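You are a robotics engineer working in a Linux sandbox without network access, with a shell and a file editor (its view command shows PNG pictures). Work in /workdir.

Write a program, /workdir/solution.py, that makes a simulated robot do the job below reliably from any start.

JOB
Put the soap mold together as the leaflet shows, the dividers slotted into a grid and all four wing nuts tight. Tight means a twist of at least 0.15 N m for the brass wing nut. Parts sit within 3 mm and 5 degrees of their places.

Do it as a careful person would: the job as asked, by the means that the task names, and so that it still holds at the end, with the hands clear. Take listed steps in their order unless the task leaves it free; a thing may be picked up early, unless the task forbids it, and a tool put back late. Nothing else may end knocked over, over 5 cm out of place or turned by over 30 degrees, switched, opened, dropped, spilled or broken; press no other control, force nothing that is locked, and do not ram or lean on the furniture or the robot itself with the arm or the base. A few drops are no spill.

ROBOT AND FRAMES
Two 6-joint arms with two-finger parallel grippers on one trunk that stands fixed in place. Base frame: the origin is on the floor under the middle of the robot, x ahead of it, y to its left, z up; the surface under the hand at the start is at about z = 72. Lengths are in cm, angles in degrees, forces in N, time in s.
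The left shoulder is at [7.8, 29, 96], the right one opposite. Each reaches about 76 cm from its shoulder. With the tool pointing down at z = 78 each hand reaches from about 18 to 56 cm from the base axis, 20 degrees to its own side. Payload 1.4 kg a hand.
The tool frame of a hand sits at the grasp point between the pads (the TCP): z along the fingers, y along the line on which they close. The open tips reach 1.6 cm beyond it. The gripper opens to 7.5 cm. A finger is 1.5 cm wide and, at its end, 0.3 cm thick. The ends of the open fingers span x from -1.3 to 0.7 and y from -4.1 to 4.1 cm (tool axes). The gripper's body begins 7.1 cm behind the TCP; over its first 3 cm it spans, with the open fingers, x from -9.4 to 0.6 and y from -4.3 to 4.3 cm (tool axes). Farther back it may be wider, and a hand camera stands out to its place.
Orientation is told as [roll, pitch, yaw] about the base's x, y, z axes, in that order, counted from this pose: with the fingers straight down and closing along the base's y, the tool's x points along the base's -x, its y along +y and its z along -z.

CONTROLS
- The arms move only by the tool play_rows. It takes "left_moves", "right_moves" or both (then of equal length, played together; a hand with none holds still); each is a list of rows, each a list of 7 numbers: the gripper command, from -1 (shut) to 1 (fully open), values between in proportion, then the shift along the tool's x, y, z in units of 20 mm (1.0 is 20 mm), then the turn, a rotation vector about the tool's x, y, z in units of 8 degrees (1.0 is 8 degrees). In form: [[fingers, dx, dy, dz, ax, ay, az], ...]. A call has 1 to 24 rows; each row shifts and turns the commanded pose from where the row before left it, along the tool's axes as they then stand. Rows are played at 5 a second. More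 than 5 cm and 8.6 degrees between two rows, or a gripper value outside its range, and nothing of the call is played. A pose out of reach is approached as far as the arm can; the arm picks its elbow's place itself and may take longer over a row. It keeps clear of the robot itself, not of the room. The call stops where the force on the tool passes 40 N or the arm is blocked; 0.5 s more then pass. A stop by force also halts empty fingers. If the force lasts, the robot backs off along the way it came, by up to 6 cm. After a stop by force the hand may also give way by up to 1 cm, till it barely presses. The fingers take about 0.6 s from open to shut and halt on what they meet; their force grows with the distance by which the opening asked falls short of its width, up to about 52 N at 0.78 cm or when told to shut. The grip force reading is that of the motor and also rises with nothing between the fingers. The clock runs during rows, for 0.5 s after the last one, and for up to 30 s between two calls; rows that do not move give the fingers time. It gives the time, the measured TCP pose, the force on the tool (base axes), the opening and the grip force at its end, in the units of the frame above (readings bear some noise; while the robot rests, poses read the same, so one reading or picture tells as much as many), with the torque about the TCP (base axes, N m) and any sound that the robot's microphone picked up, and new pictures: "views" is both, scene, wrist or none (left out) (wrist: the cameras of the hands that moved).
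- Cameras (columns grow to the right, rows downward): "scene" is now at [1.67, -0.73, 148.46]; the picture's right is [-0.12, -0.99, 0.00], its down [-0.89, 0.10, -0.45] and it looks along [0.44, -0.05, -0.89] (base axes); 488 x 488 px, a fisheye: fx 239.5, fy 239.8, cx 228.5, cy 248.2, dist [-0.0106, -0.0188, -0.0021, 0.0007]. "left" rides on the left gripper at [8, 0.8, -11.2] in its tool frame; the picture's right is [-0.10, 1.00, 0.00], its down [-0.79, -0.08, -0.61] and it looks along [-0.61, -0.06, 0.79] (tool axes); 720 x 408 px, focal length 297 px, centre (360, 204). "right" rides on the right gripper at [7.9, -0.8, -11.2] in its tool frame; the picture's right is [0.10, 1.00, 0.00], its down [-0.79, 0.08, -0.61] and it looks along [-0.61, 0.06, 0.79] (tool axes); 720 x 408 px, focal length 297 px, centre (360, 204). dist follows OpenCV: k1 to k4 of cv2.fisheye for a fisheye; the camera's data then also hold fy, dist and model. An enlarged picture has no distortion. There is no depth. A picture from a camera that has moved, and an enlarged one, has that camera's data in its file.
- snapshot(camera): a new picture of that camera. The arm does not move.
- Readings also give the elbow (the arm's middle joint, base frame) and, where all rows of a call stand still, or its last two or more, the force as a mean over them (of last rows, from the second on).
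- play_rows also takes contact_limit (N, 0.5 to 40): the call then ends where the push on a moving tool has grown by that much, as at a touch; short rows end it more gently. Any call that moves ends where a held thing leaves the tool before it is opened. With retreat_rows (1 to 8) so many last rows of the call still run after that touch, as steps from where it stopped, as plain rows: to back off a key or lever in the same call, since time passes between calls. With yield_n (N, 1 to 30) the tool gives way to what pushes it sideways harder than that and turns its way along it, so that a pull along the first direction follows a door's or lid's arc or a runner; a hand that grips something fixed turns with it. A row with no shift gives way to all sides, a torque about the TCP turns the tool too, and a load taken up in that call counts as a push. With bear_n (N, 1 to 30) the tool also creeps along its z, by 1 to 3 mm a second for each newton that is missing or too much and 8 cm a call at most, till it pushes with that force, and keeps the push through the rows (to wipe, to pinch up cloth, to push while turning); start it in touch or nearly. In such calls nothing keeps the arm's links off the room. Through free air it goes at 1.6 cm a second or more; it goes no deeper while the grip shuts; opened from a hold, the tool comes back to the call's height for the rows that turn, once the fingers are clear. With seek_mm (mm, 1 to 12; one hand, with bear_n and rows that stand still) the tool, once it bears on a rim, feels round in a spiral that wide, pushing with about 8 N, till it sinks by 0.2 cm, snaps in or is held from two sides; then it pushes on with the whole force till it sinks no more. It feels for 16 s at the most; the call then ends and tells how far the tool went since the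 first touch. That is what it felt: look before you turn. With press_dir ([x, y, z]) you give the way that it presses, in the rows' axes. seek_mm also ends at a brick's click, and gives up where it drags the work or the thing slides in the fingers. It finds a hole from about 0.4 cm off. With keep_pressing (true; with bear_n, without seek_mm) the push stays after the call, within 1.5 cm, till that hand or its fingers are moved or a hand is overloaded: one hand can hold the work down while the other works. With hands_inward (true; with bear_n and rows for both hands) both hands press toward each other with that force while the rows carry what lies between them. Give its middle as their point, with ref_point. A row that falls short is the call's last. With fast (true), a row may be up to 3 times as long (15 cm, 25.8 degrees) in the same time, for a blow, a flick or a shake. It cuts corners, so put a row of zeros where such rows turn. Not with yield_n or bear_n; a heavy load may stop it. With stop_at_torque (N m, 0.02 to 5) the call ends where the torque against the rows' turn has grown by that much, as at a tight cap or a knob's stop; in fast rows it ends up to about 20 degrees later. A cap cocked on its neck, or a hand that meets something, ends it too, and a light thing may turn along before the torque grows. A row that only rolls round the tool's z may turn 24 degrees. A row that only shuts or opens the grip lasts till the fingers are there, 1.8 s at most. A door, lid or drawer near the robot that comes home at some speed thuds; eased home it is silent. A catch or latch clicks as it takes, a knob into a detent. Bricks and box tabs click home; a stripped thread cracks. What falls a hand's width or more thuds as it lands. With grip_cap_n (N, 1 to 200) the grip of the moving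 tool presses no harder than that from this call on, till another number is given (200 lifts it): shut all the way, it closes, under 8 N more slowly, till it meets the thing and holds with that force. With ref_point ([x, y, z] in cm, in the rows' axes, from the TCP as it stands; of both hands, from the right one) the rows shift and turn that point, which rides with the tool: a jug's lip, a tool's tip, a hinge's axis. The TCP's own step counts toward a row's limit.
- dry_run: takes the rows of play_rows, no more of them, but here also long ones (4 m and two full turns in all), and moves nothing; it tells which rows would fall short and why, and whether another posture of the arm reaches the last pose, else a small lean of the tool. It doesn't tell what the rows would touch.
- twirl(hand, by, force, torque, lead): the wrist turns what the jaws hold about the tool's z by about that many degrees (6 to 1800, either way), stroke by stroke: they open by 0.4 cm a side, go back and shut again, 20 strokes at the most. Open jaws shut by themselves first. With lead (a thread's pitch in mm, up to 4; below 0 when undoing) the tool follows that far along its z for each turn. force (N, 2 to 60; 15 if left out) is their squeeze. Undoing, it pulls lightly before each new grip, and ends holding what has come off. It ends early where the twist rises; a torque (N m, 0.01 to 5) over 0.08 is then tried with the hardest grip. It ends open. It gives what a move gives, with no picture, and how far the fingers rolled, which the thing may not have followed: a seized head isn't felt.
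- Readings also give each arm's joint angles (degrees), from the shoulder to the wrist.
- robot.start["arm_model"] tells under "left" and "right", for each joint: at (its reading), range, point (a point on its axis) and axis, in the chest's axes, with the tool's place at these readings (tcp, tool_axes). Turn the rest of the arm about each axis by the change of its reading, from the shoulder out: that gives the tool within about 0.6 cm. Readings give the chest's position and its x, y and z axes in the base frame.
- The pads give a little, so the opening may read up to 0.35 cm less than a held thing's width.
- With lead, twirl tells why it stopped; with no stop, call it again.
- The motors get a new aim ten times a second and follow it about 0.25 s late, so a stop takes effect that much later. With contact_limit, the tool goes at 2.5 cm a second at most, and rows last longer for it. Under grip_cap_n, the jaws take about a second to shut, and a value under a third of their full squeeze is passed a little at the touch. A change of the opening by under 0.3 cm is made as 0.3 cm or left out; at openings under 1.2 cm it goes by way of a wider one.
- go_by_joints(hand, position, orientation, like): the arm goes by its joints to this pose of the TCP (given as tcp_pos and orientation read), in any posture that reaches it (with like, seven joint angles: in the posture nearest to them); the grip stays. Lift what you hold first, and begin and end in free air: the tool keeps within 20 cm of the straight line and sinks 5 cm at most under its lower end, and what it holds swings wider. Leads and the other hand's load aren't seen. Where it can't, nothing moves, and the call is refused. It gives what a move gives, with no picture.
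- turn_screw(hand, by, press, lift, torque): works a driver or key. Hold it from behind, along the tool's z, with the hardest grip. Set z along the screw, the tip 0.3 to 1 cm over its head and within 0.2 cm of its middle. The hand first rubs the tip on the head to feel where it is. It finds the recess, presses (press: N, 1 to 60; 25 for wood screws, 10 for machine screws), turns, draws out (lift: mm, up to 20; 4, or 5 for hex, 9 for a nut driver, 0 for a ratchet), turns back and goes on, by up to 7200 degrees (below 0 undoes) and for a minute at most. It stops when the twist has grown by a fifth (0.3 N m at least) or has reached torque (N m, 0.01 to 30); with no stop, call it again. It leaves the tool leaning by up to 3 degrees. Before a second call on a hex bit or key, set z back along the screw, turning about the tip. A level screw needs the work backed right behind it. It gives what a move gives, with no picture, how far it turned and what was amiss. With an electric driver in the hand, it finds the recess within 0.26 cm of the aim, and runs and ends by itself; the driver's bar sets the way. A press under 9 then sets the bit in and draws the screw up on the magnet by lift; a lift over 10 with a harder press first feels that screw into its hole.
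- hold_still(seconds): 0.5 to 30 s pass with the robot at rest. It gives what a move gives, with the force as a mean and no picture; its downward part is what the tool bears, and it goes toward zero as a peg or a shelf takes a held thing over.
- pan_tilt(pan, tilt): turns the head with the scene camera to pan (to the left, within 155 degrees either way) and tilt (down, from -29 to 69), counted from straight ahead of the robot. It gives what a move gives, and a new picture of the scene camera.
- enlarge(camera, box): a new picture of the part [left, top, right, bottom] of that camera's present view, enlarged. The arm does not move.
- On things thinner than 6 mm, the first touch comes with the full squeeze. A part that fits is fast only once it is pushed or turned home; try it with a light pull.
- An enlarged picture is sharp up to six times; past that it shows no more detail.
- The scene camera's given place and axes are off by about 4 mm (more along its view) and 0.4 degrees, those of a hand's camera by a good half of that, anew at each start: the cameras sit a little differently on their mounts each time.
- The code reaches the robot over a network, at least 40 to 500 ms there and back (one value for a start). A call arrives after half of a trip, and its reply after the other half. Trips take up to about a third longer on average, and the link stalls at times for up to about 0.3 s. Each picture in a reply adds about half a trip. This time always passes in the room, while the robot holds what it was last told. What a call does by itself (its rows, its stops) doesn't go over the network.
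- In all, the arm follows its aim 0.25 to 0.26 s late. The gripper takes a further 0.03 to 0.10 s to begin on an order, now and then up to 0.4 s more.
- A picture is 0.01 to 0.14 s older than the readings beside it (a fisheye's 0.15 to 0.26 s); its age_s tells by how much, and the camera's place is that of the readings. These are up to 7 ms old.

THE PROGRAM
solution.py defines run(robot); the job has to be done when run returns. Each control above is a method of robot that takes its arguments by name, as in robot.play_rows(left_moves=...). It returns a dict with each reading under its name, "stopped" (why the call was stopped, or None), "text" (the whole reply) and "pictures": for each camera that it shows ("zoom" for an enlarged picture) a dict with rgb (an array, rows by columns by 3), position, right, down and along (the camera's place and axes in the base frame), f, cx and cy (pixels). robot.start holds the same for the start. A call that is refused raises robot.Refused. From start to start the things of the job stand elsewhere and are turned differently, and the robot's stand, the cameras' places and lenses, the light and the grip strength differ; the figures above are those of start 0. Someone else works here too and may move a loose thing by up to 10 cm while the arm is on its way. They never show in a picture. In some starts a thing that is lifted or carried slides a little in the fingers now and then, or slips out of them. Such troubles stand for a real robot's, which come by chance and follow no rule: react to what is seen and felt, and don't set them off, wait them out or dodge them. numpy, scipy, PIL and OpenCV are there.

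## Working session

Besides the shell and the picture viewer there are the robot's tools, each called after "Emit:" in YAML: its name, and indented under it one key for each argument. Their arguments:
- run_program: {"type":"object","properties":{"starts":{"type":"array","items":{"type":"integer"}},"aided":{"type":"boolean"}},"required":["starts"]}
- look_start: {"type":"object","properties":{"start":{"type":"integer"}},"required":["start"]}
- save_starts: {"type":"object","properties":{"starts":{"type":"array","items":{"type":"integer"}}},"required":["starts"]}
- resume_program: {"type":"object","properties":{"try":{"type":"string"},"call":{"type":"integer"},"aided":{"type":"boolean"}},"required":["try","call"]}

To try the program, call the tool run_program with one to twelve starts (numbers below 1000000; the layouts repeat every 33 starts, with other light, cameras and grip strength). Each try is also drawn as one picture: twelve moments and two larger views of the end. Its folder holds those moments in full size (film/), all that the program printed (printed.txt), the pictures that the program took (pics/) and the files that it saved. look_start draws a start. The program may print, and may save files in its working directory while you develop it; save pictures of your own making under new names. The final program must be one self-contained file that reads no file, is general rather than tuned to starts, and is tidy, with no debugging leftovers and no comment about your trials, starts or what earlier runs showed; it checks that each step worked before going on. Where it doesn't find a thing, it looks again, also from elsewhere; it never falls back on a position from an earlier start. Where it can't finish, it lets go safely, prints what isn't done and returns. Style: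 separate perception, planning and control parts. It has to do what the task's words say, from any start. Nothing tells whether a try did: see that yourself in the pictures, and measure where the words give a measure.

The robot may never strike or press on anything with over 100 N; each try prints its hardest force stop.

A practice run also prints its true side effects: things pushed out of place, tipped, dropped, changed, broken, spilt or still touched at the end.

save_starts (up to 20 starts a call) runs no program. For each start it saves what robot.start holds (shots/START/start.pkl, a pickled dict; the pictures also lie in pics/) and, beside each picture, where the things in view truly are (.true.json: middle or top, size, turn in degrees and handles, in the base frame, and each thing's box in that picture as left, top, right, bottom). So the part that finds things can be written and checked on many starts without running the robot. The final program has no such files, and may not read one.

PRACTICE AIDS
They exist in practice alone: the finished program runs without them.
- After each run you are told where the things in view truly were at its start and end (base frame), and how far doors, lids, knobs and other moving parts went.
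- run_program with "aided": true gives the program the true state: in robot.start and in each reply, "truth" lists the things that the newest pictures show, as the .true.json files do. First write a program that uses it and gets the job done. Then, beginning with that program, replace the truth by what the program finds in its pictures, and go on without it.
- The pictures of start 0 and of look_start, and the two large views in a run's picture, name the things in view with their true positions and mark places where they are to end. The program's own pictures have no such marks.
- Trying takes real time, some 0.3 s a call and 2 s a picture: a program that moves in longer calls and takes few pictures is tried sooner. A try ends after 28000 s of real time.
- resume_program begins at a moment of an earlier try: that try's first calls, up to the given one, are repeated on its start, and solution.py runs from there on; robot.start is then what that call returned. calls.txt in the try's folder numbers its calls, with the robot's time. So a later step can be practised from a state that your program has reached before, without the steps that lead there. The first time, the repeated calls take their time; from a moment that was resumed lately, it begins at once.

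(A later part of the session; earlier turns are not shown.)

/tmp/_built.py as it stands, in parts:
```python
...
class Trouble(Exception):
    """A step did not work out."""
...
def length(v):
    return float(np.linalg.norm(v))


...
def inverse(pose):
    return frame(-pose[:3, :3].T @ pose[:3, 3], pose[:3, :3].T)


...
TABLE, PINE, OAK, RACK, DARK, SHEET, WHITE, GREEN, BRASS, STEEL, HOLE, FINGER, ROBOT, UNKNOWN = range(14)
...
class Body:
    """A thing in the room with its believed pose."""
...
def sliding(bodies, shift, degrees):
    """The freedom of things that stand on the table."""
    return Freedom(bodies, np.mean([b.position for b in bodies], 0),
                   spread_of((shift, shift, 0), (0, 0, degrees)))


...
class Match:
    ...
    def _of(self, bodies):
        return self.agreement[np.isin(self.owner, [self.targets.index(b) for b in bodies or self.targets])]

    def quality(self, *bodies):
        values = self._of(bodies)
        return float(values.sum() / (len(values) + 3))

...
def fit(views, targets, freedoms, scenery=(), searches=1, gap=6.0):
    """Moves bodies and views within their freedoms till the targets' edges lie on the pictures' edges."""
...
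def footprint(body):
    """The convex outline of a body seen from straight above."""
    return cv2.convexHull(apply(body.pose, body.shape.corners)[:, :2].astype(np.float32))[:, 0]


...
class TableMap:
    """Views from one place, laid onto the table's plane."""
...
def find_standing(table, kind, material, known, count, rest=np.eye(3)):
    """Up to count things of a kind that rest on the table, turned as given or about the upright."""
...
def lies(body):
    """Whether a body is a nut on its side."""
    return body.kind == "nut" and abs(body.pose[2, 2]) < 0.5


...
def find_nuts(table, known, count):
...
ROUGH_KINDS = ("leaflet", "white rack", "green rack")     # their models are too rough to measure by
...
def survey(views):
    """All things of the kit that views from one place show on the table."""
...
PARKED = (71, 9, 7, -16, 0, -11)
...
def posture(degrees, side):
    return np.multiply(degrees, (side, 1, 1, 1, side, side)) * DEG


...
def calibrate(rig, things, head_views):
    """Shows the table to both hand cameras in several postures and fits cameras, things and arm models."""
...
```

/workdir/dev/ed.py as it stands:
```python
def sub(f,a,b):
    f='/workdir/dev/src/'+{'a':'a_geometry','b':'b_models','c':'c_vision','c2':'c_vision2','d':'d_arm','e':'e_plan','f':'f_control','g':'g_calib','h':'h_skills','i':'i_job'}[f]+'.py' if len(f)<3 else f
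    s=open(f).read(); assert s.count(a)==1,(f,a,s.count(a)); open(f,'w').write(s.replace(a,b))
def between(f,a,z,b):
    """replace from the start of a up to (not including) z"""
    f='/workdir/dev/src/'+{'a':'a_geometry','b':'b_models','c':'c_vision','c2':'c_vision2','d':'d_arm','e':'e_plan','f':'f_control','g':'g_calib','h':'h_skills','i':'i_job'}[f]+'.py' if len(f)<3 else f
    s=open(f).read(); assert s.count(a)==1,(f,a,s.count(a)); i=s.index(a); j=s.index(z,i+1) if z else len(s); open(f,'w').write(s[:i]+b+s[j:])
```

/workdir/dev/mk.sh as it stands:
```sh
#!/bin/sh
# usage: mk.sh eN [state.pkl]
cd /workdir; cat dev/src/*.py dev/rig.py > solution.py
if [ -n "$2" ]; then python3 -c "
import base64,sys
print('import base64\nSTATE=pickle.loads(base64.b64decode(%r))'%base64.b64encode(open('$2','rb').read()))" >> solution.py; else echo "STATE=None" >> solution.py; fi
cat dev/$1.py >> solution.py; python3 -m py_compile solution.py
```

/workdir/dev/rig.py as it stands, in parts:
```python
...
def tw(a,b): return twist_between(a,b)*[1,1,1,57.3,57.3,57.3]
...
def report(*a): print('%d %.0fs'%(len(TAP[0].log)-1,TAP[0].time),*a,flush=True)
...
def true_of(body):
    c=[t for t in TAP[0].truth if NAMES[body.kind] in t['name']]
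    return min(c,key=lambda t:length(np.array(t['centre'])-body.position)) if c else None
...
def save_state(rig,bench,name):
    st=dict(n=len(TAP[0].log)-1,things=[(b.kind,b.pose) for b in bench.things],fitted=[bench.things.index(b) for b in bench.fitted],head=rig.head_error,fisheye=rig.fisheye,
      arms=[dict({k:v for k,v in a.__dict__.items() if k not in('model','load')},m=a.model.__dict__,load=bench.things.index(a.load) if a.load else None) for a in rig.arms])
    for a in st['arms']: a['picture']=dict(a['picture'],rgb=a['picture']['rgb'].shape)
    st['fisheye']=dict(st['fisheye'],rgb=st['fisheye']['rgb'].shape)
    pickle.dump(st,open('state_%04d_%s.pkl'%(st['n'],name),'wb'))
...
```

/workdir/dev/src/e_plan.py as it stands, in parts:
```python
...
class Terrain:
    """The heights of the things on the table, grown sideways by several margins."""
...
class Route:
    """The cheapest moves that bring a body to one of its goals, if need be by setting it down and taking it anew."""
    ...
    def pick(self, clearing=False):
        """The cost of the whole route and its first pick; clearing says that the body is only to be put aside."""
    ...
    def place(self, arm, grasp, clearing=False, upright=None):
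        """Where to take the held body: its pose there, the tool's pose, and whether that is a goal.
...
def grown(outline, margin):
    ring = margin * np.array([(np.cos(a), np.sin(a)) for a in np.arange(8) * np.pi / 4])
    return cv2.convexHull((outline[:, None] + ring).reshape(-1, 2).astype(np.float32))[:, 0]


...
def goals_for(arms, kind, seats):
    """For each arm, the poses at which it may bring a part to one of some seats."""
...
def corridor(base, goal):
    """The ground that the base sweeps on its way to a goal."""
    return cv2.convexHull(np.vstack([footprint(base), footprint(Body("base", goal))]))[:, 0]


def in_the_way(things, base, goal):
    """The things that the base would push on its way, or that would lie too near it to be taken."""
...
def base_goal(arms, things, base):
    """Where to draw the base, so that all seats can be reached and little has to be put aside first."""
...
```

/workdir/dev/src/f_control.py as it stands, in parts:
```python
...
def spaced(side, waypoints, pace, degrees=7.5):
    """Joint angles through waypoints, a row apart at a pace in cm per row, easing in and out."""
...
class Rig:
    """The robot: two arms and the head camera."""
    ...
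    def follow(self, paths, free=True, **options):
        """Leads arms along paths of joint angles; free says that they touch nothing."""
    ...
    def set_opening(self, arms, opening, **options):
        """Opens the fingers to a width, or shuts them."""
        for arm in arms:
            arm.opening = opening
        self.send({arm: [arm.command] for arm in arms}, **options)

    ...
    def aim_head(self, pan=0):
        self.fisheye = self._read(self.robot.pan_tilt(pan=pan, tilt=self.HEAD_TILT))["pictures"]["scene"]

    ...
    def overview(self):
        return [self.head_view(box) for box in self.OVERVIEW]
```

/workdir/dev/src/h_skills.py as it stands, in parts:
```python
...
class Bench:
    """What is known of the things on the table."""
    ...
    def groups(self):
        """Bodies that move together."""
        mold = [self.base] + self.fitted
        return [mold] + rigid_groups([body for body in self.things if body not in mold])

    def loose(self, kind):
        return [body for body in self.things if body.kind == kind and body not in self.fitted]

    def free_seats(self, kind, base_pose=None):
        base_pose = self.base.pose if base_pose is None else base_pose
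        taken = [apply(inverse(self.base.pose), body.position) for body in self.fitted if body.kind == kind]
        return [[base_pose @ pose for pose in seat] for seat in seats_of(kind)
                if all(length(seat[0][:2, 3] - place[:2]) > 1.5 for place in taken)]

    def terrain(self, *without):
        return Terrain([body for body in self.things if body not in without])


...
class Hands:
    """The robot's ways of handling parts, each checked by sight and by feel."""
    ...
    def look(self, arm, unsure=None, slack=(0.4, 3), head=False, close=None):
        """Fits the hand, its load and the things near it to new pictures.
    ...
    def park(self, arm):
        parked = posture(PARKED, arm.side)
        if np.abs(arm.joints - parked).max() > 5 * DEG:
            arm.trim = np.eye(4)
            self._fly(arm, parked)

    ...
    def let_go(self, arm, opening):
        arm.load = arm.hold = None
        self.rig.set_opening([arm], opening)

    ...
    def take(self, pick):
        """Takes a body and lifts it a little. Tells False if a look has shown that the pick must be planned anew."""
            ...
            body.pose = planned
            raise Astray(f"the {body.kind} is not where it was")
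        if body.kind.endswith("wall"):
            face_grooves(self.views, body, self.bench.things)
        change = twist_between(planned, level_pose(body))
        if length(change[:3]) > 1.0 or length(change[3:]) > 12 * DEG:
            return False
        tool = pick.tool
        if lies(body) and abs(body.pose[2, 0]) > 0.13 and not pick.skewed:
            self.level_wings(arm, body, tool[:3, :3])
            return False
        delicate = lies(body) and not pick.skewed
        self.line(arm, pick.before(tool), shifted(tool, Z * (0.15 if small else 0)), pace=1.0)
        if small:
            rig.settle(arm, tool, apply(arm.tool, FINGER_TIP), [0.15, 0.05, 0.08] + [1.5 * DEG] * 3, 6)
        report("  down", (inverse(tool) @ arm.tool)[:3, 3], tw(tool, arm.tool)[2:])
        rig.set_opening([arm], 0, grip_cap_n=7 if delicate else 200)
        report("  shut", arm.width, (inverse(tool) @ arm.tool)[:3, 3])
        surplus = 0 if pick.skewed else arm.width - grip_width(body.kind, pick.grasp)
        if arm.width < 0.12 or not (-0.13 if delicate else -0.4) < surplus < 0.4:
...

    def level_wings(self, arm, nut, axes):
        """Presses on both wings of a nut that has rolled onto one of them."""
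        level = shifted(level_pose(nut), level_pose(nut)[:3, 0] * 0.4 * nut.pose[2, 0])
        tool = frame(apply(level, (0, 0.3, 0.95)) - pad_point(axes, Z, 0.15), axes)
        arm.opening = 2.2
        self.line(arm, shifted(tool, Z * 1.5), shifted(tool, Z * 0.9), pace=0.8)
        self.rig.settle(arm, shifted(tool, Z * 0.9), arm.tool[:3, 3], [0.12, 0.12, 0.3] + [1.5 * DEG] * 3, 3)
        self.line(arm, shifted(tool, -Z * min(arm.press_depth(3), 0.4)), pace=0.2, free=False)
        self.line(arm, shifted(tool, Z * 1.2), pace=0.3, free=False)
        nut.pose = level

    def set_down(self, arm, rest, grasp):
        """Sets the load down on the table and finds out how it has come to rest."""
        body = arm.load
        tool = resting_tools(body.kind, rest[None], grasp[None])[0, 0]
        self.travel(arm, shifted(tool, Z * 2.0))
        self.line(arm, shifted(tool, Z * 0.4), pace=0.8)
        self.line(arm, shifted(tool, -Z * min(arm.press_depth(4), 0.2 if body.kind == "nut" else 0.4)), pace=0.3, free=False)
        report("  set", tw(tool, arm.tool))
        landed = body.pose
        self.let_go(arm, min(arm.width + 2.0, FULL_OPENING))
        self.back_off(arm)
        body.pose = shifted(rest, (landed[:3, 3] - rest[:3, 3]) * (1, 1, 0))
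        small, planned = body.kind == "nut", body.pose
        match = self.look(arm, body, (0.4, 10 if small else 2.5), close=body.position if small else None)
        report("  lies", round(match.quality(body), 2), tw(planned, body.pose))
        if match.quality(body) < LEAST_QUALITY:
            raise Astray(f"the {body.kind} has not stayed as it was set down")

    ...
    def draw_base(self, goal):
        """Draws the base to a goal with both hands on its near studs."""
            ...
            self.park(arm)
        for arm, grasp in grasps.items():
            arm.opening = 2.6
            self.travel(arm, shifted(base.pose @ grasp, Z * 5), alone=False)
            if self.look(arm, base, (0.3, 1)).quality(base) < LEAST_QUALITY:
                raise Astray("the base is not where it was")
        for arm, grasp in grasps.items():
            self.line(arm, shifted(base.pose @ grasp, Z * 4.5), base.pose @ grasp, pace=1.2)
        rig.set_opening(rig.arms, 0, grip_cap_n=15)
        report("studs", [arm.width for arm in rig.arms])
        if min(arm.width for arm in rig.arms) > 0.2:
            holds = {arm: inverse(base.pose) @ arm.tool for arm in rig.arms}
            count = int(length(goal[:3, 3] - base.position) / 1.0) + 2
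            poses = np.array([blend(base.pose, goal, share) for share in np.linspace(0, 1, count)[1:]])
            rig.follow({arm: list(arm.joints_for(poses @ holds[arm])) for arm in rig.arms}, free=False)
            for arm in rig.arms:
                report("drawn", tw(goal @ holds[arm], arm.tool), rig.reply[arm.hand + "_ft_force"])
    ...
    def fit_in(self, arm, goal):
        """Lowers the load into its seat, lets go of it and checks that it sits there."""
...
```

View /workdir/start0/pics/000_scene.png

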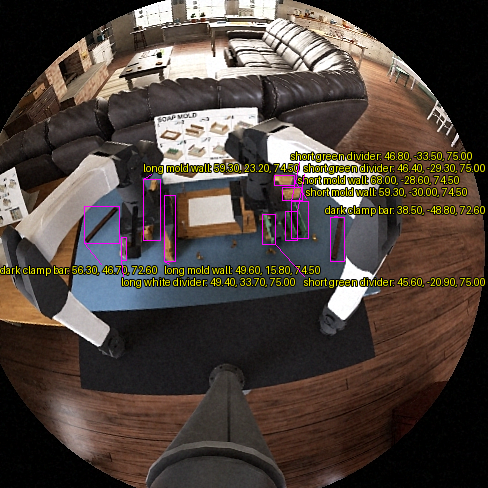

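```bash
cd /workdir; ls runs | tail -30; ls runs/020_start11 | head -50; cat dev/e15.py; cat dev/lib.py; cat dev/ed.py; cat dev/mont.py
```

```text
012_start0
012_start5
013_start0
014_start10
014_start11
014_start12
014_start13
014_start14
014_start15
014_start16
014_start17
014_start18
014_start19
015_start0
016_start0
017_start0
017_start11
018_start0
018_start11
018_start3
019_start0
019_start3
020_start0
020_start11
020_start3
021_start0
021_start11
021_start12
021_start3
021_start7
calls.txt
film
film.png
log.pkl
look_0017_0.jpg
look_0017_1.jpg
look_0022_0.jpg
look_0022_1.jpg
look_0030_0.jpg
look_0030_1.jpg
look_0035_0.jpg
look_0035_1.jpg
look_0041_0.jpg
look_0041_1.jpg
look_0049_0.jpg
look_0049_1.jpg
look_0053_0.jpg
look_0053_1.jpg
look_0059_0.jpg
look_0059_1.jpg
look_0067_0.jpg
look_0067_1.jpg
look_0070_0.jpg
look_0073_0.jpg
look_0083_0.jpg
look_0083_1.jpg
pics
printed.txt
solution.py
state_0013_calibrated.pkl
state_0067_cleared.pkl
state_0083_drawn.pkl
def short(t): return t and (t['centre'],t['yaw'],t.get('tilt'),t.get('foot_top_z'))
def flip_path(pose,lean,tilt,flip,opening):
    axes=tool_axes(turn(Z*tilt)@np.array([0,-np.cos(lean),-np.sin(lean)]),flip*Z)
    t=frame(np.array([0,0,1.35])-pad_point(axes,Y,0.45)-axes[:,1]*flip*opening/2,axes)
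    return np.array([pose@shifted(t,np.array([0,u,b])) for b,u in ((1.8,3),(1.1,0),(-.2,0),(-1.6,1.3),(-1.6,3.2))])
def go(robot):
    MAX_CALLS[0]=160;MAX_WALL[0]=400
    rig=Rig(robot)
    rig.follow({a:spaced(a.side,[a.joints,posture(PARKED,a.side)],3.5) for a in rig.arms})
    rig.aim_head();V=rig.overview();things=survey(V)
    calibrate(rig,things,V)
    bench=Bench(things);hands=Hands(rig,bench);arms=rig.arms
    k=int(robot.start['left_tcp_pos'][0]*100)
    for i,nut in enumerate(bench.loose('nut')):
      lean=[5,25][(k+i)%2]*DEG;rolled=(k//2+i//2)%2
      for attempt in range(2):
        ter=bench.terrain(nut);opts=[]
        for a in arms:
            for tilt in (0,-12,12):
                for f in (1,-1):
                    P=flip_path(level_pose(nut),lean,tilt*DEG,f,5.0)
                    opts.append((pose_cost(a,ter,P,5.0,(0,)).max()+abs(tilt)/20,a.hand,tilt,f))
        c,h,tilt,f=min(opts)
        if not np.isfinite(c): report('skip',nut.position);break
        a=arms[h=='right'];path=lambda:flip_path(level_pose(nut),lean,tilt*DEG,f,5.0)
        try:
            a.opening=5.0;hands.travel(a,path()[0])
            m=hands.look(a,nut,(.4,10),close=nut.position)
            if m.quality(nut)<.25: report('not there');break
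            if rolled and attempt==0:
                P=path();t=P[2];p=level_pose(nut)
                t=shifted(t,p[:3,0]*1.7+p[:3,1]*.3+p[:3,2]*.0)
                hands.line(a,shifted(t,Z*2),t,pace=.5);hands.line(a,shifted(t,Z*2),P[0],pace=.8);robot.hold_still(seconds=2)
                q,n=identify_nut([rig.close_view(a,nut.position,7)],apply(nut.pose,Z*.85)[:2],things,.4);nut.pose=n.pose
                m=hands.look(a,nut,(.4,10),close=nut.position)
            before=short(true_of(nut));P=path()
            hands.line(a,P[0],shifted(P[1],Z*.15),pace=1.0)
            rig.settle(a,P[1],apply(a.tool,FINGER_TIP),[.12,.3,.1]+[2*DEG]*3,3)
            hands.line(a,P[2],P[3],pace=.25);hands.line(a,P[4],pace=.8)
            spot=apply(nut.pose,-Z*1.0)
            v=rig.close_view(a,spot,9);q,n=identify_nut([v],spot[:2],things,.7)
            report('FLIP',round(lean/DEG),tilt,'roll %.0f'%(np.arcsin(nut.pose[2,0])/DEG),'->',short(true_of(nut))[2:],'q %.2f'%q,'up' if not lies(n) else 'lies',apply(inverse(level_pose(nut)),n.position)[[0,2]])
            nut.pose=n.pose
            if not lies(n): break
        except Trouble as e: report('T',e);break
import glob,pickle,json,sys,time,os
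_src=''.join(open(f).read() for f in sorted(glob.glob('/workdir/dev/src/*.py')))
open('/tmp/_built.py','w').write(_src)
exec(compile(_src,'/tmp/_built.py','exec'))
np.set_printoptions(precision=2,suppress=True,linewidth=200)
KIND={'long mold wall':'long wall','short mold wall':'short wall','dark clamp bar':'bar','long white divider':'white divider','short green divider':'green divider'}
def nut_lying(c,yaw):
    ax=np.array([np.cos(yaw),np.sin(yaw),0]); return frame(np.array([c[0],c[1],72.75])-0.95*ax,np.column_stack([np.cross(Z,ax),Z,ax]))
def truth_bodies(T):
    out=[]
    for t in T:
        c=t['centre'];y=t['yaw']*DEG
        if t['name'] in KIND: out.append(Body(KIND[t['name']],flat(*c,y)))
        elif 'nut' in t['name']: out.append(Body('nut',nut_lying(c,y-np.pi/2)))
        elif 'base' in t['name']: out.append(Body('base',flat(c[0],c[1],72,y+np.pi/2)))
        elif 'narrow' in t['name']: out.append(Body('white rack',flat(c[0],c[1],72,y+np.pi/2)))
        elif 'wide' in t['name']: out.append(Body('green rack',flat(c[0],c[1],72,y+np.pi/2)))
    return out
def overlay(view,targets,scenery=(),k=2,gap=4.0,score=True):
    im=cv2.resize(view.rgb.astype(np.uint8)[...,::-1],None,fx=k,fy=k,interpolation=cv2.INTER_CUBIC)
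    e=Edges(view,targets,scenery,gap)
    if len(e.owner):
        s=e.scores(1).max(1)
        for p,q in zip(e.pixels,s):
            c=tuple(int(v) for v in np.rint(((p+.5)*k-.5)*16))
            cv2.circle(im,c,14 if k>1 else 8,(0,int(255*min(1,q*2)),int(255*min(1,2-2*q))) if score else (255,0,255),-1,cv2.LINE_AA,4)
    return im
sys.path.insert(0,'/workdir/dev')
from mont import mont
def start0():
    L=pickle.load(open('/workdir/runs/008_start0/log.pkl','rb'))
    B=[b for b in truth_bodies(L[0][2]['truth'])]
    return B+[Body('base',flat(55,-2,72)),Body('white rack',flat(49.5,31.6,72,2*DEG)),Body('green rack',flat(46.2,-27.2,72,5*DEG))]

def read_tool(r,h): return frame(r[h+'_tcp_pos'],tool_rotation(r[h+'_orientation']))
def wrist_view(r,h,key=None):
    return View(r['pictures'][key or h],blockers=gripper_bodies(read_tool(r,h),r[h+'_grip_width']))
def tw(a,b): return twist_between(a,b)*[1,1,1,57.3,57.3,57.3]
def draw_layout(things,title='',k=3.0,extra=()):
    W,H=int(150*k),int(92*k)
    im=np.full((H,W,3),235,np.uint8)
    f=lambda p:np.rint(np.column_stack([(72-p[:,1])*k,(97-p[:,0])*k])*16).astype(np.int32)
    for s in (1,-1):
        for r in (49,61): cv2.circle(im,tuple(int(v) for v in f(np.array([[6,30*s]]))[0]),int(r*k*16),(190,190,190),1,cv2.LINE_AA,4)
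    col={'base':(60,110,160),'long wall':(60,170,230),'short wall':(30,140,255),'bar':(40,40,80),'nut':(0,0,255),'white divider':(255,255,255),'green divider':(0,160,0),'leaflet':(200,180,180),'white rack':(150,150,150),'green rack':(150,150,150)}
    for b in things:
        cv2.fillConvexPoly(im,f(footprint(b)),col[b.kind],cv2.LINE_AA,4)
        if b.kind.endswith('wall'):
            p=f(apply(b.pose,[(0,0,0),(0,-2.5,0)]));cv2.line(im,tuple(map(int,p[0])),tuple(map(int,p[1])),(0,0,0),1,cv2.LINE_AA,4)
        if b.kind=='nut':
            p=f(apply(b.pose,[(0,0,0),(0,0,4)]));cv2.line(im,tuple(map(int,p[0])),tuple(map(int,p[1])),(0,0,0),1,cv2.LINE_AA,4)
    for b in extra: cv2.polylines(im,[f(footprint(b))],True,(200,0,200),1,cv2.LINE_AA,4)
    cv2.putText(im,title,(4,14),0,.5,(0,0,0),1,cv2.LINE_AA);cv2.rectangle(im,(0,0),(W-1,H-1),(0,0,0))
    return im
def layouts():
    return {k:[Body(a,p) for a,p in v] for k,v in pickle.load(open('/workdir/dev/layouts.pkl','rb')).items()}
def sub(f,a,b):
    f='/workdir/dev/src/'+{'a':'a_geometry','b':'b_models','c':'c_vision','c2':'c_vision2','d':'d_arm','e':'e_plan','f':'f_control','g':'g_calib','h':'h_skills','i':'i_job'}[f]+'.py' if len(f)<3 else f
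    s=open(f).read(); assert s.count(a)==1,(f,a,s.count(a)); open(f,'w').write(s.replace(a,b))
def between(f,a,z,b):
    """replace from the start of a up to (not including) z"""
    f='/workdir/dev/src/'+{'a':'a_geometry','b':'b_models','c':'c_vision','c2':'c_vision2','d':'d_arm','e':'e_plan','f':'f_control','g':'g_calib','h':'h_skills','i':'i_job'}[f]+'.py' if len(f)<3 else f
    s=open(f).read(); assert s.count(a)==1,(f,a,s.count(a)); i=s.index(a); j=s.index(z,i+1) if z else len(s); open(f,'w').write(s[:i]+b+s[j:])
import sys,cv2,numpy as np
def mont(files,out,cols,scale=1.0):
    ims=[cv2.imread(f) if isinstance(f,str) else f for f in files]
    ims=[cv2.resize(i,None,fx=scale,fy=scale,interpolation=cv2.INTER_CUBIC if scale>1 else cv2.INTER_AREA) for i in ims]
    h=max(i.shape[0] for i in ims);w=max(i.shape[1] for i in ims)
    rows=(len(ims)+cols-1)//cols
    M=np.zeros((rows*h,cols*w,3),np.uint8)
    for k,i in enumerate(ims):
        M[k//cols*h:k//cols*h+i.shape[0],k%cols*w:k%cols*w+i.shape[1]]=i
        if isinstance(files[k],str): cv2.putText(M,files[k].split('/')[-1][:-4],(k%cols*w+3,k//cols*h+14),0,0.45,(0,255,255),1)
    cv2.imwrite(out,M)
if __name__=='__main__':
    mont(sys.argv[4:],sys.argv[1],int(sys.argv[2]),float(sys.argv[3]))
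```

```bash
cd /workdir; cat > /tmp/p.py <<'E'
import sys; sys.path.insert(0,'/workdir/dev')
from ed import *
sub('h','rig.set_opening(rig.arms, 0, grip_cap_n=15)','rig.set_opening(rig.arms, 0, grip_cap_n=200)')
sub('h','''        if lies(body) and abs(body.pose[2, 0]) > 0.13 and not pick.skewed:
            self.level_wings(arm, body, tool[:3, :3])
            return False
''','')
between('h','    def level_wings(','    def set_down','')
E
python3 /tmp/p.py
cat > dev/explib2.py <<'E'
def short(t): return t and (t['centre'],t['yaw'],t.get('tilt'))
def resurvey(hands,sus):
    rig,bench=hands.rig,hands.bench
    for a in rig.arms:
        if a.load: hands.let_go(a,4)
        hands.park(a)
    V=rig.overview();T=[b for b in bench.things if b.kind not in ROUGH_KINDS]
    m=fit(V,T,[sliding(g,.15,.5) for g in bench.groups()],bench.things,searches=0,gap=3)
    lost=[b for b in T if (b is sus or m.quality(b)<.2 and len(m._of([b]))>15) and b not in bench.fitted];report('lost',[(b.kind,round(m.quality(b),2)) for b in lost])
    known=[b for b in bench.things if b not in lost];table=TableMap(V)
    for b in lost:
        f=find_nuts(table,known,1) if b.kind=='nut' else find_standing(table,b.kind,DARK if b.kind=='bar' else PINE,known,1)
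        if f: b.pose=f[0].pose;known.append(b);report('found',b.kind,b.position)
def bring(hands,body,route,clearing=False):
    for n in range(7):
        try:
            r=route();cost,p=r.pick(clearing)
            if p is None: raise Trouble('no pick')
            if not hands.take(p): continue
            a=p.arm
            if not(p.skewed and body.kind=='nut'):
                m=hands.look(a,close=body.position if body.kind=='nut' else None);report('  held',round(m.quality(body),2),a.width,tw(p.grasp,inverse(a.hold)),short(true_of(body)))
            pose,tool,fin=r.place(a,inverse(a.hold),clearing)
            if fin: return a,pose
            hands.set_down(a,pose,inverse(a.hold));report('  true',short(true_of(body)))
            if clearing: return
        except Astray as e:
            report('ASTRAY',e);resurvey(hands,body)
    raise Trouble('bring')
def prep(robot):
    rig=Rig(robot)
    rig.follow({a:spaced(a.side,[a.joints,posture(PARKED,a.side)],3.5) for a in rig.arms})
    rig.aim_head();V=rig.overview();things=survey(V)
    calibrate(rig,things,V)
    bench=Bench(things);hands=Hands(rig,bench);base=bench.base;arms=rig.arms
    save_state(rig,bench,'calibrated')
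    goal=base_goal(arms,things,base);future=Body('base',goal)
    for _ in range(7):
        block=in_the_way(things,base,goal)
        if not block: break
        b=block[0]
        bring(hands,b,lambda:Route(arms,b,goals_for(arms,b.kind,bench.free_seats(b.kind,goal)),bench.terrain(b),Terrain([future]+[t for t in things[1:] if t not in block]),[grown(corridor(base,goal),2),grown(footprint(future),4.5)]),True)
    save_state(rig,bench,'cleared')
    for _ in range(2):
        hands.draw_base(goal)
        if length(base.position-goal[:3,3])<1.5: break
    save_state(rig,bench,'drawn')
    return hands
def assemble(hands,kinds):
    rig,bench=hands.rig,hands.bench;arms=rig.arms
    for kind in kinds:
        for _ in range(len(bench.free_seats(kind))):
            route=lambda b:Route(arms,b,goals_for(arms,kind,bench.free_seats(kind)),bench.terrain(b),None,[grown(footprint(bench.base),3)])
            b=min(bench.loose(kind),key=lambda b:route(b).pick()[0])
            a,pose=bring(hands,b,lambda:route(b))
            hands.fit_in(a,pose);report('FITTED',kind,short(true_of(b)))
            save_state(rig,bench,kind.replace(' ','_'))
E
cat dev/explib2.py - > dev/e16.py <<'E'
def go(robot):
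    MAX_CALLS[0]=520;MAX_WALL[0]=1000
    hands=prep(robot)
    assemble(hands,['long wall','short wall','white divider','green divider','bar'])
E
sh dev/mk.sh e16
```

```text
(no output)
```

Emit:
run_program:
  starts: [0,11,3]
  aided: true

```text
start 0: the program ran to its end; ended at 512 s after 293 calls; force stops 0; side effects: soap wall1 is still touched; picture: runs/022_start0/film.png
truly, at the start (base frame, cm): long mold wall middle [49.6, 15.8, 74.5], turned 1.0 degrees; short mold wall middle [59.3, -30.0, 74.5], turned -83.0 degrees; dark clamp bar middle [38.5, -48.8, 72.6], turned -29.0 degrees; long mold wall middle [59.3, 23.2, 74.5], turned -4.0 degrees; short mold wall middle [68.0, -28.6, 74.5], turned -96.0 degrees; dark clamp bar middle [56.3, 46.7, 72.6], turned 139.0 degrees; long white divider middle [49.4, 33.7, 75.0], turned 2.0 degrees; long white divider middle [49.5, 29.5, 75.0], turned 2.0 degrees; short green divider middle [45.6, -20.9, 75.0], turned 5.0 degrees; short green divider middle [46.0, -25.1, 75.0], turned 5.0 degrees; short green divider middle [46.4, -29.3, 75.0], turned 5.0 degrees; short green divider middle [46.8, -33.5, 75.0], turned 5.0 degrees; brass wing nut middle [40.3, -7.5, 72.7], turned 163.0 degrees; brass wing nut middle [35.6, -20.3, 72.7], turned -95.0 degrees; brass wing nut middle [36.9, 5.0, 72.7], turned 28.0 degrees; brass wing nut middle [39.4, -38.6, 72.7], turned 1.0 degrees
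truly, at the end (base frame, cm): long mold wall middle [31.4, -2.4, 85.0], turned 89.0 degrees; short mold wall middle [59.3, -30.0, 74.5], turned -83.0 degrees; dark clamp bar middle [38.5, -48.8, 72.6], turned -29.0 degrees; long mold wall middle [47.9, -2.7, 76.9], turned -92.0 degrees; short mold wall middle [68.0, -28.6, 74.5], turned -96.0 degrees; dark clamp bar middle [56.3, 46.7, 72.6], turned 139.0 degrees; long white divider middle [49.4, 33.7, 75.0], turned 2.0 degrees; short green divider middle [45.6, -20.9, 75.0], turned 5.0 degrees; short green divider middle [46.0, -25.1, 75.0], turned 5.0 degrees; short green divider middle [46.4, -29.3, 75.0], turned 5.0 degrees; short green divider middle [46.8, -33.5, 75.0], turned 5.0 degrees; brass wing nut middle [27.1, -23.1, 72.7], turned 0.0 degrees; brass wing nut middle [33.0, -52.2, 73.0], turned 142.0 degrees; brass wing nut middle [24.0, -49.5, 73.0], turned -178.0 degrees; brass wing nut middle [39.4, -38.6, 72.7], turned 1.0 degrees; soap mold base middle [39.5, -2.3, 76.8], turned -92.0 degrees
err [-0.02  0.18 -0.2 ] tilt 1
235 441s   pass 6.5 0.35 felt 7.75 0.73 [ 0.43 -0.64  7.79  0.52 -0.66  7.14] [-0.56 -0.03  0.37] [2.7, -3.2, 2.3] err [ 0.04  0.1  -0.23] tilt 1
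238 443s   align 0.72 0.68 [ 0.42 -0.65  0.24  0.52 -0.66 -0.43] [-0.64 -0.    0.49] err [ 0.05  0.1  -0.24] tilt 1
241 447s   settled [ 0.04 -0.02  0.03 -0.   -0.02 -0.02]
243 447s   align 0.76 0.69 [ 0.15  0.08  0.03 -0.02  0.09  0.08] [-0.59  0.02  0.47] err [ 0.06  0.17 -0.19] tilt 2
246 451s   settled [ 0.   -0.02  0.05  0.06 -0.02 -0.02]
249 453s   pass 6.5 0 felt 7.62 0.72 [ 0.1  -0.25  7.81  0.07 -0.25  7.15] [-0.53  0.02  1.6 ] [2.6, -3.5, 4.6] err [-0.01  0.11 -0.21] tilt 0
252 458s   pass 6.5 0.2 felt 7.72 0.73 [ 0.23 -0.39  7.94  0.34 -0.4   7.27] [-0.56  0.14  1.76] [2.7, -2.8, 2.9] err [-0.04  0.16 -0.09] tilt 1
255 464s   pass 6.5 0.35 felt 7.90 0.74 [ 0.3  -0.39  7.94  0.31 -0.4   7.33] [-0.53  0.14  1.88] [1.7, -2.9, 2.0] err [-0.02  0.15 -0.06] tilt 1
258 467s   align 0.76 0.68 [ 0.25 -0.34  0.21  0.28 -0.35 -0.31] [-0.56  0.2   1.89] err [-0.05  0.2  -0.09] tilt 1
261 471s   settled [-0.03  0.04  0.06 -0.01  0.03 -0.12]
264 473s   pass 6.5 0 felt 7.75 0.74 [ 0.13 -0.13  7.89  0.02 -0.14  7.09] [-0.55  0.03  3.22] [1.8, -2.0, 5.6] err [-0.02  0.13 -0.21] tilt 0
267 478s   pass 6.5 0.2 felt 7.71 0.67 [ 0.2  -0.34  7.93  0.24 -0.35  7.19] [-0.56  0.01  3.73] [-1.0, 1.8, -0.2] err [-0.    0.12 -0.14] tilt 1
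270 485s   pass 6.5 0.35 felt 7.85 0.74 [ 0.41 -0.47  7.86  0.49 -0.48  7.14] [-0.53 -0.01  4.25] [1.7, -4.4, 1.7] err [ 0.01  0.19 -0.3 ] tilt 1
273 487s   align 0.75 0.65 [ 0.56 -0.68  0.43  0.63 -0.69 -0.29] [-0.54 -0.03  4.12] err [ 0.06  0.18 -0.28] tilt 1
276 491s   settled [-0.03 -0.01  0.07 -0.06 -0.01  0.09]
278 491s   align 0.77 0.66 [ 0.03  0.22  0.05 -0.15  0.22  0.15] [-0.28  0.02  4.25] err [ 0.03  0.3  -0.24] tilt 2
283 496s   settled [ 0.07 -0.03  0.04  0.06 -0.03 -0.12]
286 498s   pass 6.5 0 felt 7.50 0.75 [ 0.08 -0.07  7.78  0.07 -0.07  7.19] [-0.22  0.02  5.36] [2.2, -2.7, 5.3] err [ 0.06  0.28 -0.21] tilt 0
289 504s   pass 6.5 0.2 felt 7.62 0.77 [ 0.11 -0.07  7.73  0.16 -0.08  7.23] [-0.16  0.    5.73] [2.6, -2.7, 2.5] err [ 0.02  0.37 -0.21] tilt 0
292 510s   pass 6.5 0.35 felt 7.61 0.77 [ 0.19 -0.07  7.72  0.22 -0.08  7.25] [-0.12 -0.01  6.35] [2.0, -2.5, 2.2] err [-0.02  0.36 -0.21] tilt 1
EXC Trouble('the long wall does not go into its seat') [('run', 2249), ('go', 2316), ('assemble', 2311), ('fit_in', 2164)]
wall 500 s, cpu 54 s, 294 calls

start 11: the program ran to its end; ended at 308 s after 190 calls; force stops 0; side effects: soap wall1 is still touched; picture: runs/022_start11/film.png
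truly, at the start (base frame, cm): long mold wall middle [52.9, 22.5, 74.5], turned 174.0 degrees; short mold wall middle [65.6, -32.4, 74.5], turned -130.0 degrees; dark clamp bar middle [47.8, -43.3, 72.6], turned -11.0 degrees; long mold wall middle [55.5, 28.9, 74.5], turned -4.0 degrees; short mold wall middle [33.2, -28.0, 74.5], turned -111.0 degrees; dark clamp bar middle [39.0, 49.6, 72.6], turned 35.0 degrees; long white divider middle [52.0, 39.1, 75.0], turned 0.0 degrees; long white divider middle [52.0, 34.9, 75.0], turned 0.0 degrees; short green divider middle [46.5, -19.4, 75.0], turned 2.0 degrees; short green divider middle [46.7, -23.6, 75.0], turned 2.0 degrees; short green divider middle [46.8, -27.8, 75.0], turned 2.0 degrees; short green divider middle [46.9, -32.0, 75.0], turned 2.0 degrees; brass wing nut middle [32.7, -9.4, 72.7], turned 80.0 degrees; brass wing nut middle [29.8, 21.9, 72.7], turned 73.0 degrees; brass wing nut middle [24.6, -10.3, 72.7], turned -3.0 degrees; brass wing nut middle [29.1, 5.6, 72.7], turned -150.0 degrees
truly, at the end (base frame, cm): long mold wall middle [31.1, 0.4, 84.2], turned 96.0 degrees; short mold wall middle [65.6, -32.4, 74.5], turned -130.0 degrees; dark clamp bar middle [47.8, -43.3, 72.6], turned -11.0 degrees; long mold wall middle [55.5, 28.9, 74.5], turned -4.0 degrees; short mold wall middle [33.2, -28.0, 74.5], turned -111.0 degrees; dark clamp bar middle [39.0, 49.6, 72.6], turned 35.0 degrees; long white divider middle [52.0, 39.1, 75.0], turned 0.0 degrees; long white divider middle [52.0, 34.9, 75.0], turned 0.0 degrees; short green divider middle [46.5, -19.4, 75.0], turned 2.0 degrees; short green divider middle [46.7, -23.6, 75.0], turned 2.0 degrees; short green divider middle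 [46.8, -27.8, 75.0], turned 2.0 degrees; short green divider middle [46.9, -32.0, 75.0], turned 2.0 degrees; brass wing nut middle [33.0, -41.3, 73.0], turned 140.0 degrees; soap mold base middle [39.3, 1.0, 76.8], turned -85.0 degrees; wide divider holder middle [46.7, -25.7, 73.0], turned -88.0 degrees; narrow divider holder middle [52.0, 37.0, 73.0], turned -90.0 degrees
] [-0.46 -0.05  3.89] [1.4, -2.8, 1.7] err [ 0.05  0.07 -0.11] tilt 1
128 235s   align 0.75 0.64 [ 0.29 -0.27  0.37  0.13 -0.28 -0.05] [-0.45 -0.06  3.83] err [-0.   -0.01 -0.19] tilt 1
133 240s   settled [ 0.04 -0.06  0.04  0.02 -0.06 -0.09]
136 241s   pass 6.5 0 felt 7.52 0.72 [ 0.04 -0.01  7.76  0.02 -0.01  7.36] [-0.45 -0.04  4.43] [0.9, -2.0, 5.0] err [ 0.04  0.06 -0.13] tilt 0
139 246s   pass 6.5 0.2 felt 7.38 0.73 [ 0.14 -0.2   7.85  0.1  -0.23  6.69] [-0.44 -0.05  6.47] [0.4, -0.3, 1.2] err [ 0.    0.03 -0.13] tilt 2
142 252s   pass 6.5 0.35 felt 7.14 0.75 [ 0.12 -0.15  7.93  0.03 -0.22  6.21] [-0.42 -0.04  9.89] [2.9, -3.7, 1.7] err [-0.05  0.02 -0.03] tilt 3
145 253s   align 0.74 0.62 [ 0.01 -0.06 -0.12 -0.06 -0.12 -1.81] [-0.41 -0.02 10.15] err [-0.05  0.01 -0.01] tilt 3
151 259s   settled [-0.12  0.16 -0.19 -0.11  0.16  0.04]
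153 259s   align 0.8 0.67 [-0.05  0.34 -0.35 -0.18  0.33 -0.02] [-0.31 -0.04 10.05] err [ 0.02  0.04 -0.13] tilt 2
158 264s   settled [-0.21  0.09  0.06 -0.11  0.1  -0.08]
161 265s   pass 6.5 0 felt 7.54 0.77 [-0.16  0.06  7.82 -0.14  0.06  7.24] [-0.28 -0.04 11.09] [0.4, 1.5, 1.5] err [-0.04  0.05 -0.16] tilt 0
164 271s   pass 6.5 0.2 felt 6.88 0.8 [-0.2  -0.05  6.97  0.01 -0.03  6.76] [-0.27 -0.03 11.39] [1.5, -2.5, -1.5] err [ 0.01  0.01 -0.03] tilt 1
167 276s   pass -1.2 0 felt 0.48 0.73 [-0.1  -0.14  0.49 -0.03 -0.14 -0.14] [-0.18  0.08 12.08] [-3.3, 4.0, 4.6] err [-0.1  -0.04 -0.22] tilt 0
170 281s   pass -1.2 0.2 felt 0.22 0.75 [-0.12 -0.15  0.54 -0.04 -0.15 -0.17] [-0.12  0.13 13.44] [1.9, -4.0, 1.3] err [-0.1  -0.04 -0.21] tilt 0
173 286s   pass -1.2 0.35 felt 0.29 0.78 [-0.08 -0.14  0.38 -0.06 -0.14 -0.13] [-0.07  0.06 14.39] [1.6, -5.5, 1.9] err [-0.09 -0.05 -0.27] tilt 0
176 290s   align 0.8 0.66 [-0.17  0.15  0.47 -0.16  0.15  0.01] [-0.1   0.03 14.58] err [-0.06  0.04 -0.11] tilt 1
180 294s   settled [0.04 0.03 0.07 0.02 0.03 0.12]
183 296s   pass 6.5 0 felt 7.24 0.8 [ 0.27 -0.05  7.97  0.05 -0.13  6.26] [-0.16  0.03 18.39] [2.8, -3.4, 1.8] err [-0.07  0.02 -0.09] tilt 2
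186 301s   pass 6.5 0.2 felt 7.19 0.83 [ 0.29 -0.26  7.89  0.03 -0.33  6.32] [ 0.06  0.05 21.89] [1.4, -1.8, 1.1] err [-0.07 -0.   -0.3 ] tilt 2
189 306s   pass 6.5 0.35 felt 7.64 0.82 [ 0.2  -0.23  7.98  0.05 -0.33  5.96] [ 0.07  0.08 23.67] [3.7, -3.8, 0.9] err [-0.03 -0.05 -0.24] tilt 2
EXC Trouble('the long wall does not go into its seat') [('run', 2249), ('go', 2316), ('assemble', 2311), ('fit_in', 2164)]
wall 330 s, cpu 37 s, 191 calls

start 3: the program ran to its end; ended at 291 s after 156 calls; force stops 0; side effects: none; picture: runs/022_start3/film.png
truly, at the start (base frame, cm): long mold wall middle [57.0, 18.9, 74.5], turned -2.0 degrees; short mold wall middle [36.7, 1.9, 74.5], turned 102.0 degrees; dark clamp bar middle [56.9, -49.1, 72.6], turned -5.0 degrees; long mold wall middle [47.3, 24.4, 74.5], turned 3.0 degrees; short mold wall middle [61.6, -32.1, 74.5], turned 83.0 degrees; dark clamp bar middle [39.0, 43.7, 72.6], turned 129.0 degrees; long white divider middle [59.4, 37.1, 75.0], turned 7.0 degrees; long white divider middle [59.9, 33.0, 75.0], turned 7.0 degrees; short green divider middle [47.3, -22.6, 75.0], turned -9.0 degrees; short green divider middle [46.7, -26.7, 75.0], turned -9.0 degrees; short green divider middle [46.0, -30.9, 75.0], turned -9.0 degrees; short green divider middle [45.3, -35.0, 75.0], turned -9.0 degrees; brass wing nut middle [34.1, -10.3, 72.7], turned -91.0 degrees; brass wing nut middle [29.1, -14.4, 72.7], turned -142.0 degrees; brass wing nut middle [31.2, 3.2, 72.7], turned -98.0 degrees; brass wing nut middle [53.4, -42.5, 72.7], turned -15.0 degrees
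truly, at the end (base frame, cm): long mold wall middle [57.0, 18.9, 74.5], turned -2.0 degrees; short mold wall middle [26.4, 29.1, 74.5], turned -100.0 degrees; dark clamp bar middle [56.9, -49.1, 72.6], turned -5.0 degrees; long mold wall middle [47.3, 24.4, 74.5], turned 3.0 degrees; short mold wall middle [61.6, -32.1, 74.5], turned 83.0 degrees; dark clamp bar middle [39.0, 43.7, 72.6], turned 129.0 degrees; long white divider middle [59.4, 37.1, 75.0], turned 7.0 degrees; long white divider middle [59.9, 33.0, 75.0], turned 7.0 degrees; short green divider middle [47.3, -22.6, 75.0], turned -9.0 degrees; short green divider middle [46.7, -26.7, 75.0], turned -9.0 degrees; short green divider middle [46.0, -30.9, 75.0], turned -9.0 degrees; short green divider middle [45.3, -35.0, 75.0], turned -9.0 degrees; brass wing nut middle [34.2, -10.1, 72.7], turned -106.0 degrees; brass wing nut middle [29.1, -14.4, 72.7], turned -142.0 degrees; brass wing nut middle [53.4, -42.5, 72.7], turned -15.0 degrees; turner motor middle [43.0, 74.5, 75.8], turned -90.0 degrees
 1.91 -0.33  0.92] ([31.1, 3.4, 74.6], -98.0, 90)
40 100s   set [-0.    0.02 -0.2   0.06  0.26 -0.11]
44 103s   lies 0.45 [ 0.37  0.03 -0.15  0.75 20.71 -0.21]
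44 103s   true ([35.5, 33.3, 72.7], -180.0, 90)
47 110s take left nut 0.63 [-0.09  0.11  0.    6.68 -1.87 -0.23] skew [0. 0. 0.]
54 117s   down [ 0.07  0.17 -0.16] [ 0.17 -0.24 -0.14 -0.17]
55 120s   shut 3.25 [ 0.01  0.12 -0.16]
57 122s ASTRAY the fingers did not close well on the nut
62 131s lost [('nut', 0.42)]
62 131s found nut [ 35.87 -10.58  72.73]
66 142s take right nut 0.55 [-0.11  0.11 -0.   18.72 -6.02 -2.63] skew [0. 0. 0.]
73 150s   down [ 0.05 -0.13 -0.12] [0.13 0.7  1.53 0.56]
74 152s   shut 3.23 [ 0.26 -0.04 -0.02]
76 154s ASTRAY the fingers did not close well on the nut
81 162s lost [('nut', 0.53)]
81 162s found nut [ 35.89 -10.47  72.74]
84 170s take right nut 0.42 [ 0.   -0.17 -0.01 21.36 -6.52 -1.45] skew [0. 0. 0.]
91 178s   down [ 0.02 -0.08  0.05] [-0.05  0.87  0.11 -0.5 ]
92 181s   shut 3.25 [ 0.01 -0.1   0.07]
94 184s ASTRAY the fingers did not close well on the nut
98 189s lost [('nut', 0.55)]
98 189s found nut [ 35.9  -10.57  72.73]
101 197s take right nut 0.43 [ 0.   -0.13 -0.   21.23 -6.5   0.05] skew [0. 0. 0.]
103 200s   down [-0.09  0.01 -0.07] [ 0.07  0.16  0.   -0.05]
104 202s   shut 3.23 [-0.   -0.03  0.01]
106 205s ASTRAY the fingers did not close well on the nut
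110 210s lost [('nut', 0.58)]
110 210s found nut [ 35.89 -10.59  72.73]
113 218s take right nut 0.44 [-0.   -0.13  0.   20.72 -6.07  0.13] skew [0. 0. 0.]
115 221s   down [-0.11 -0.03 -0.  ] [0.   0.15 0.07 0.48]
116 224s   shut 3.23 [-0.1  -0.07  0.  ]
118 226s ASTRAY the fingers did not close well on the nut
122 231s lost [('nut', 0.57)]
122 231s found nut [ 35.92 -10.66  72.74]
126 242s take left nut 0.32 [ 0.03 -0.03 -0.   20.05 -6.05  1.55] skew [0. 0. 0.]
133 250s   down [0.   0.01 0.07] [-0.07 -0.56 -0.46  0.09]
134 252s   shut 3.25 [0.01 0.01 0.08]
136 254s ASTRAY the fingers did not close well on the nut
141 263s lost [('nut', 0.58)]
141 263s found nut [ 35.94 -10.59  72.75]
145 273s take left nut 0.33 [ 0.02 -0.03 -0.   19.92 -6.41  0.94] skew [0. 0. 0.]
148 277s   down [-0.03  0.04  0.04] [-0.03 -0.53  0.63 -0.08]
149 280s   shut 3.23 [-0.06  0.19  0.08]
151 282s ASTRAY the fingers did not close well on the nut
156 290s lost [('nut', 0.6)]
156 290s found nut [ 35.99 -10.45  72.73]
EXC Trouble('bring') [('run', 2249), ('go', 2315), ('prep', 2297), ('bring', 2284)]
wall 262 s, cpu 44 s, 157 calls
```

```bash
cd /workdir; grep -n "" runs/022_start0/printed.txt | sed -n '1,200p' | cut -c1-190 | grep -v "down\|shut\|true\|lies\|  set " | sed -n '8,52p'
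```

```text
12:51 117s found nut [39.3  -9.06 72.75]
13:55 129s take left nut 0.44 [-0.2   0.14  0.01 18.85  4.88 -4.41] skew [0. 0. 0.]
16:63 141s ASTRAY the fingers did not close well on the nut
17:68 150s lost [('nut', 0.32)]
18:68 150s found nut [39.57 -9.28 72.74]
19:72 161s take left nut 0.38 [-0.43  0.24  0.08 18.17 -6.09  6.58] skew [0. 0. 0.]
22:77 172s ASTRAY the fingers did not close well on the nut
23:82 181s lost [('nut', 0.05)]
24:82 181s found nut [39.73 -9.49 72.71]
25:86 191s take right nut 0.39 [ -0.01  -0.03   0.01   4.1  -20.18   4.44] skew [0. 0. 0.]
28:97 204s   held 0.42 3.24 [ 0.1   0.71  0.16 -1.54 -1.73  0.1 ] ([39.6, -10.7, 74.4], 24.0, 90)
32:107 219s take right nut 0.42 [ 0.15  0.24  0.02 -3.39 -2.97 -4.32] skew [0. 0. 0.]
35:113 227s   held 0.53 3.29 [-0.   -0.11  0.19  0.44 -0.25  0.28] ([36.7, 4.8, 74.3], 29.0, 90)
39:124 251s take right nut 0.39 [-0.04 -0.04  0.01 -2.42 -1.38 -3.19] skew [0. 0. 0.]
42:131 259s   held 0.4 3.29 [ 0.02  0.04 -0.2   1.08 -0.48 -0.17] ([35.7, -20.2, 74.8], -95.0, 90)
46:147 294s studs [0.55, 0.57]
47:148 298s drawn [ 2.7  -0.01 -0.04  0.23 -5.54  0.95] [10.0, -0.7, -0.2]
48:148 298s drawn [ 2.31  0.05 -0.15 -0.25 -5.22 -0.7 ] [6.1, -0.6, -0.3]
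49:154 304s base 0.59 [-0.47 -0.22  0.    0.    0.    0.55] [ 2.7  -0.38  0.    0.    0.   -0.58]
50:163 331s studs [0.57, 0.55]
51:164 332s drawn [ 1.83 -0.17 -0.04 -0.3  -3.75  0.58] [6.3, -0.5, 0.5]
52:164 332s drawn [ 1.36 -0.16 -0.01 -0.1  -2.4  -0.46] [6.5, 1.1, -2.1]
53:170 338s base 0.61 [-0.09 -0.01  0.    0.    0.   -0.13] [ 1.9  -0.44  0.    0.    0.   -1.76]
54:173 347s take left long wall 0.72 [0.01 0.12 0.   0.   0.   0.15] skew [0. 0. 0.]
57:177 351s   held 0.61 2.16 [ 0.29 -0.   -0.12  0.05 -0.38 -0.1 ] ([58.6, 23.2, 74.9], -4.0, 2)
58:180 357s   align 0.72 0.66 [ 0.07  0.36 -0.26  0.05  0.36 -0.67] [ 0.1  -0.11 -0.48] err [ 0.09 -0.08 -0.51] tilt 1
59:186 364s   settled [-0.08  0.07 -0.04 -0.04  0.07 -0.06]
60:188 364s   align 0.72 0.67 [-0.01 -0.09 -0.21 -0.01 -0.09 -0.03] [ 0.11 -0.11 -0.65] err [ 0.23 -0.06 -0.56] tilt 0
61:191 366s   pass 6.5 0 felt 7.08 0.71 [0.06 0.03 6.89 0.07 0.03 7.02] [ 0.05 -0.11 -0.89] [9.4, -6.1, 2.4] err [ 0.3  -0.14 -0.74] tilt 0
62:194 372s   pass -1.2 0 felt 0.18 0.7 [ 0.12 -0.    0.33  0.06  0.   -0.01] [0.08 0.   0.4 ] [0.3, -0.2, 1.9] err [ 0.07 -0.03 -0.54] tilt 2
63:197 378s   pass -1.2 0.2 felt -0.08 0.72 [ 0.04 -0.07 -0.11  0.07 -0.07  0.02] [ 0.07 -0.03  0.65] [-2.3, 3.3, 1.0] err [ 0.04  0.05 -0.44] tilt 1
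64:199 381s FITTED long wall ([47.9, -2.7, 76.9], -92.0, 0)
65:201 388s take left long wall 0.83 [-0.06  0.18  0.    0.    0.    0.02] skew [0. 0. 0.]
68:205 394s   held 0.8 2.16 [-0.13 -0.    0.55 -0.01 -0.16 -0.15] ([49.1, 15.9, 75.2], 1.0, 1)
72:214 412s take left long wall 0.8 [ 0.18  0.12  0.    0.    0.   -0.08] skew [0. 0. 0.]
75:218 416s   held 0.82 2.16 [ 0.07 -0.01  0.01  0.04 -0.6  -0.14] ([32.3, 31.7, 76.3], 80.0, 1)
76:221 421s   align 0.77 0.69 [ 0.12  0.09  0.19  0.25  0.09 -0.07] [-0.51  0.02 -0.18] err [-0.02  0.2  -0.18] tilt 1
77:226 427s   settled [ 0.09 -0.22  0.26  0.11 -0.23 -0.09]
78:229 429s   pass 6.5 0 felt 7.78 0.74 [ 0.38 -0.45  7.78  0.31 -0.46  7.17] [-0.52 -0.    0.2 ] [1.6, 0.3, 5.3] err [ 0.02  0.19 -0.22] tilt 1
79:232 435s   pass 6.5 0.2 felt 7.74 0.73 [ 0.29 -0.46  7.8   0.33 -0.47  7.19] [-0.55 -0.02  0.33] [0.6, 0.1, 1.5] err [-0.02  0.18 -0.2 ] tilt 1
80:235 441s   pass 6.5 0.35 felt 7.75 0.73 [ 0.43 -0.64  7.79  0.52 -0.66  7.14] [-0.56 -0.03  0.37] [2.7, -3.2, 2.3] err [ 0.04  0.1  -0.23] tilt 1
81:238 443s   align 0.72 0.68 [ 0.42 -0.65  0.24  0.52 -0.66 -0.43] [-0.64 -0.    0.49] err [ 0.05  0.1  -0.24] tilt 1
82:241 447s   settled [ 0.04 -0.02  0.03 -0.   -0.02 -0.02]
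83:243 447s   align 0.76 0.69 [ 0.15  0.08  0.03 -0.02  0.09  0.08] [-0.59  0.02  0.47] err [ 0.06  0.17 -0.19] tilt 2
84:246 451s   settled [ 0.   -0.02  0.05  0.06 -0.02 -0.02]
```

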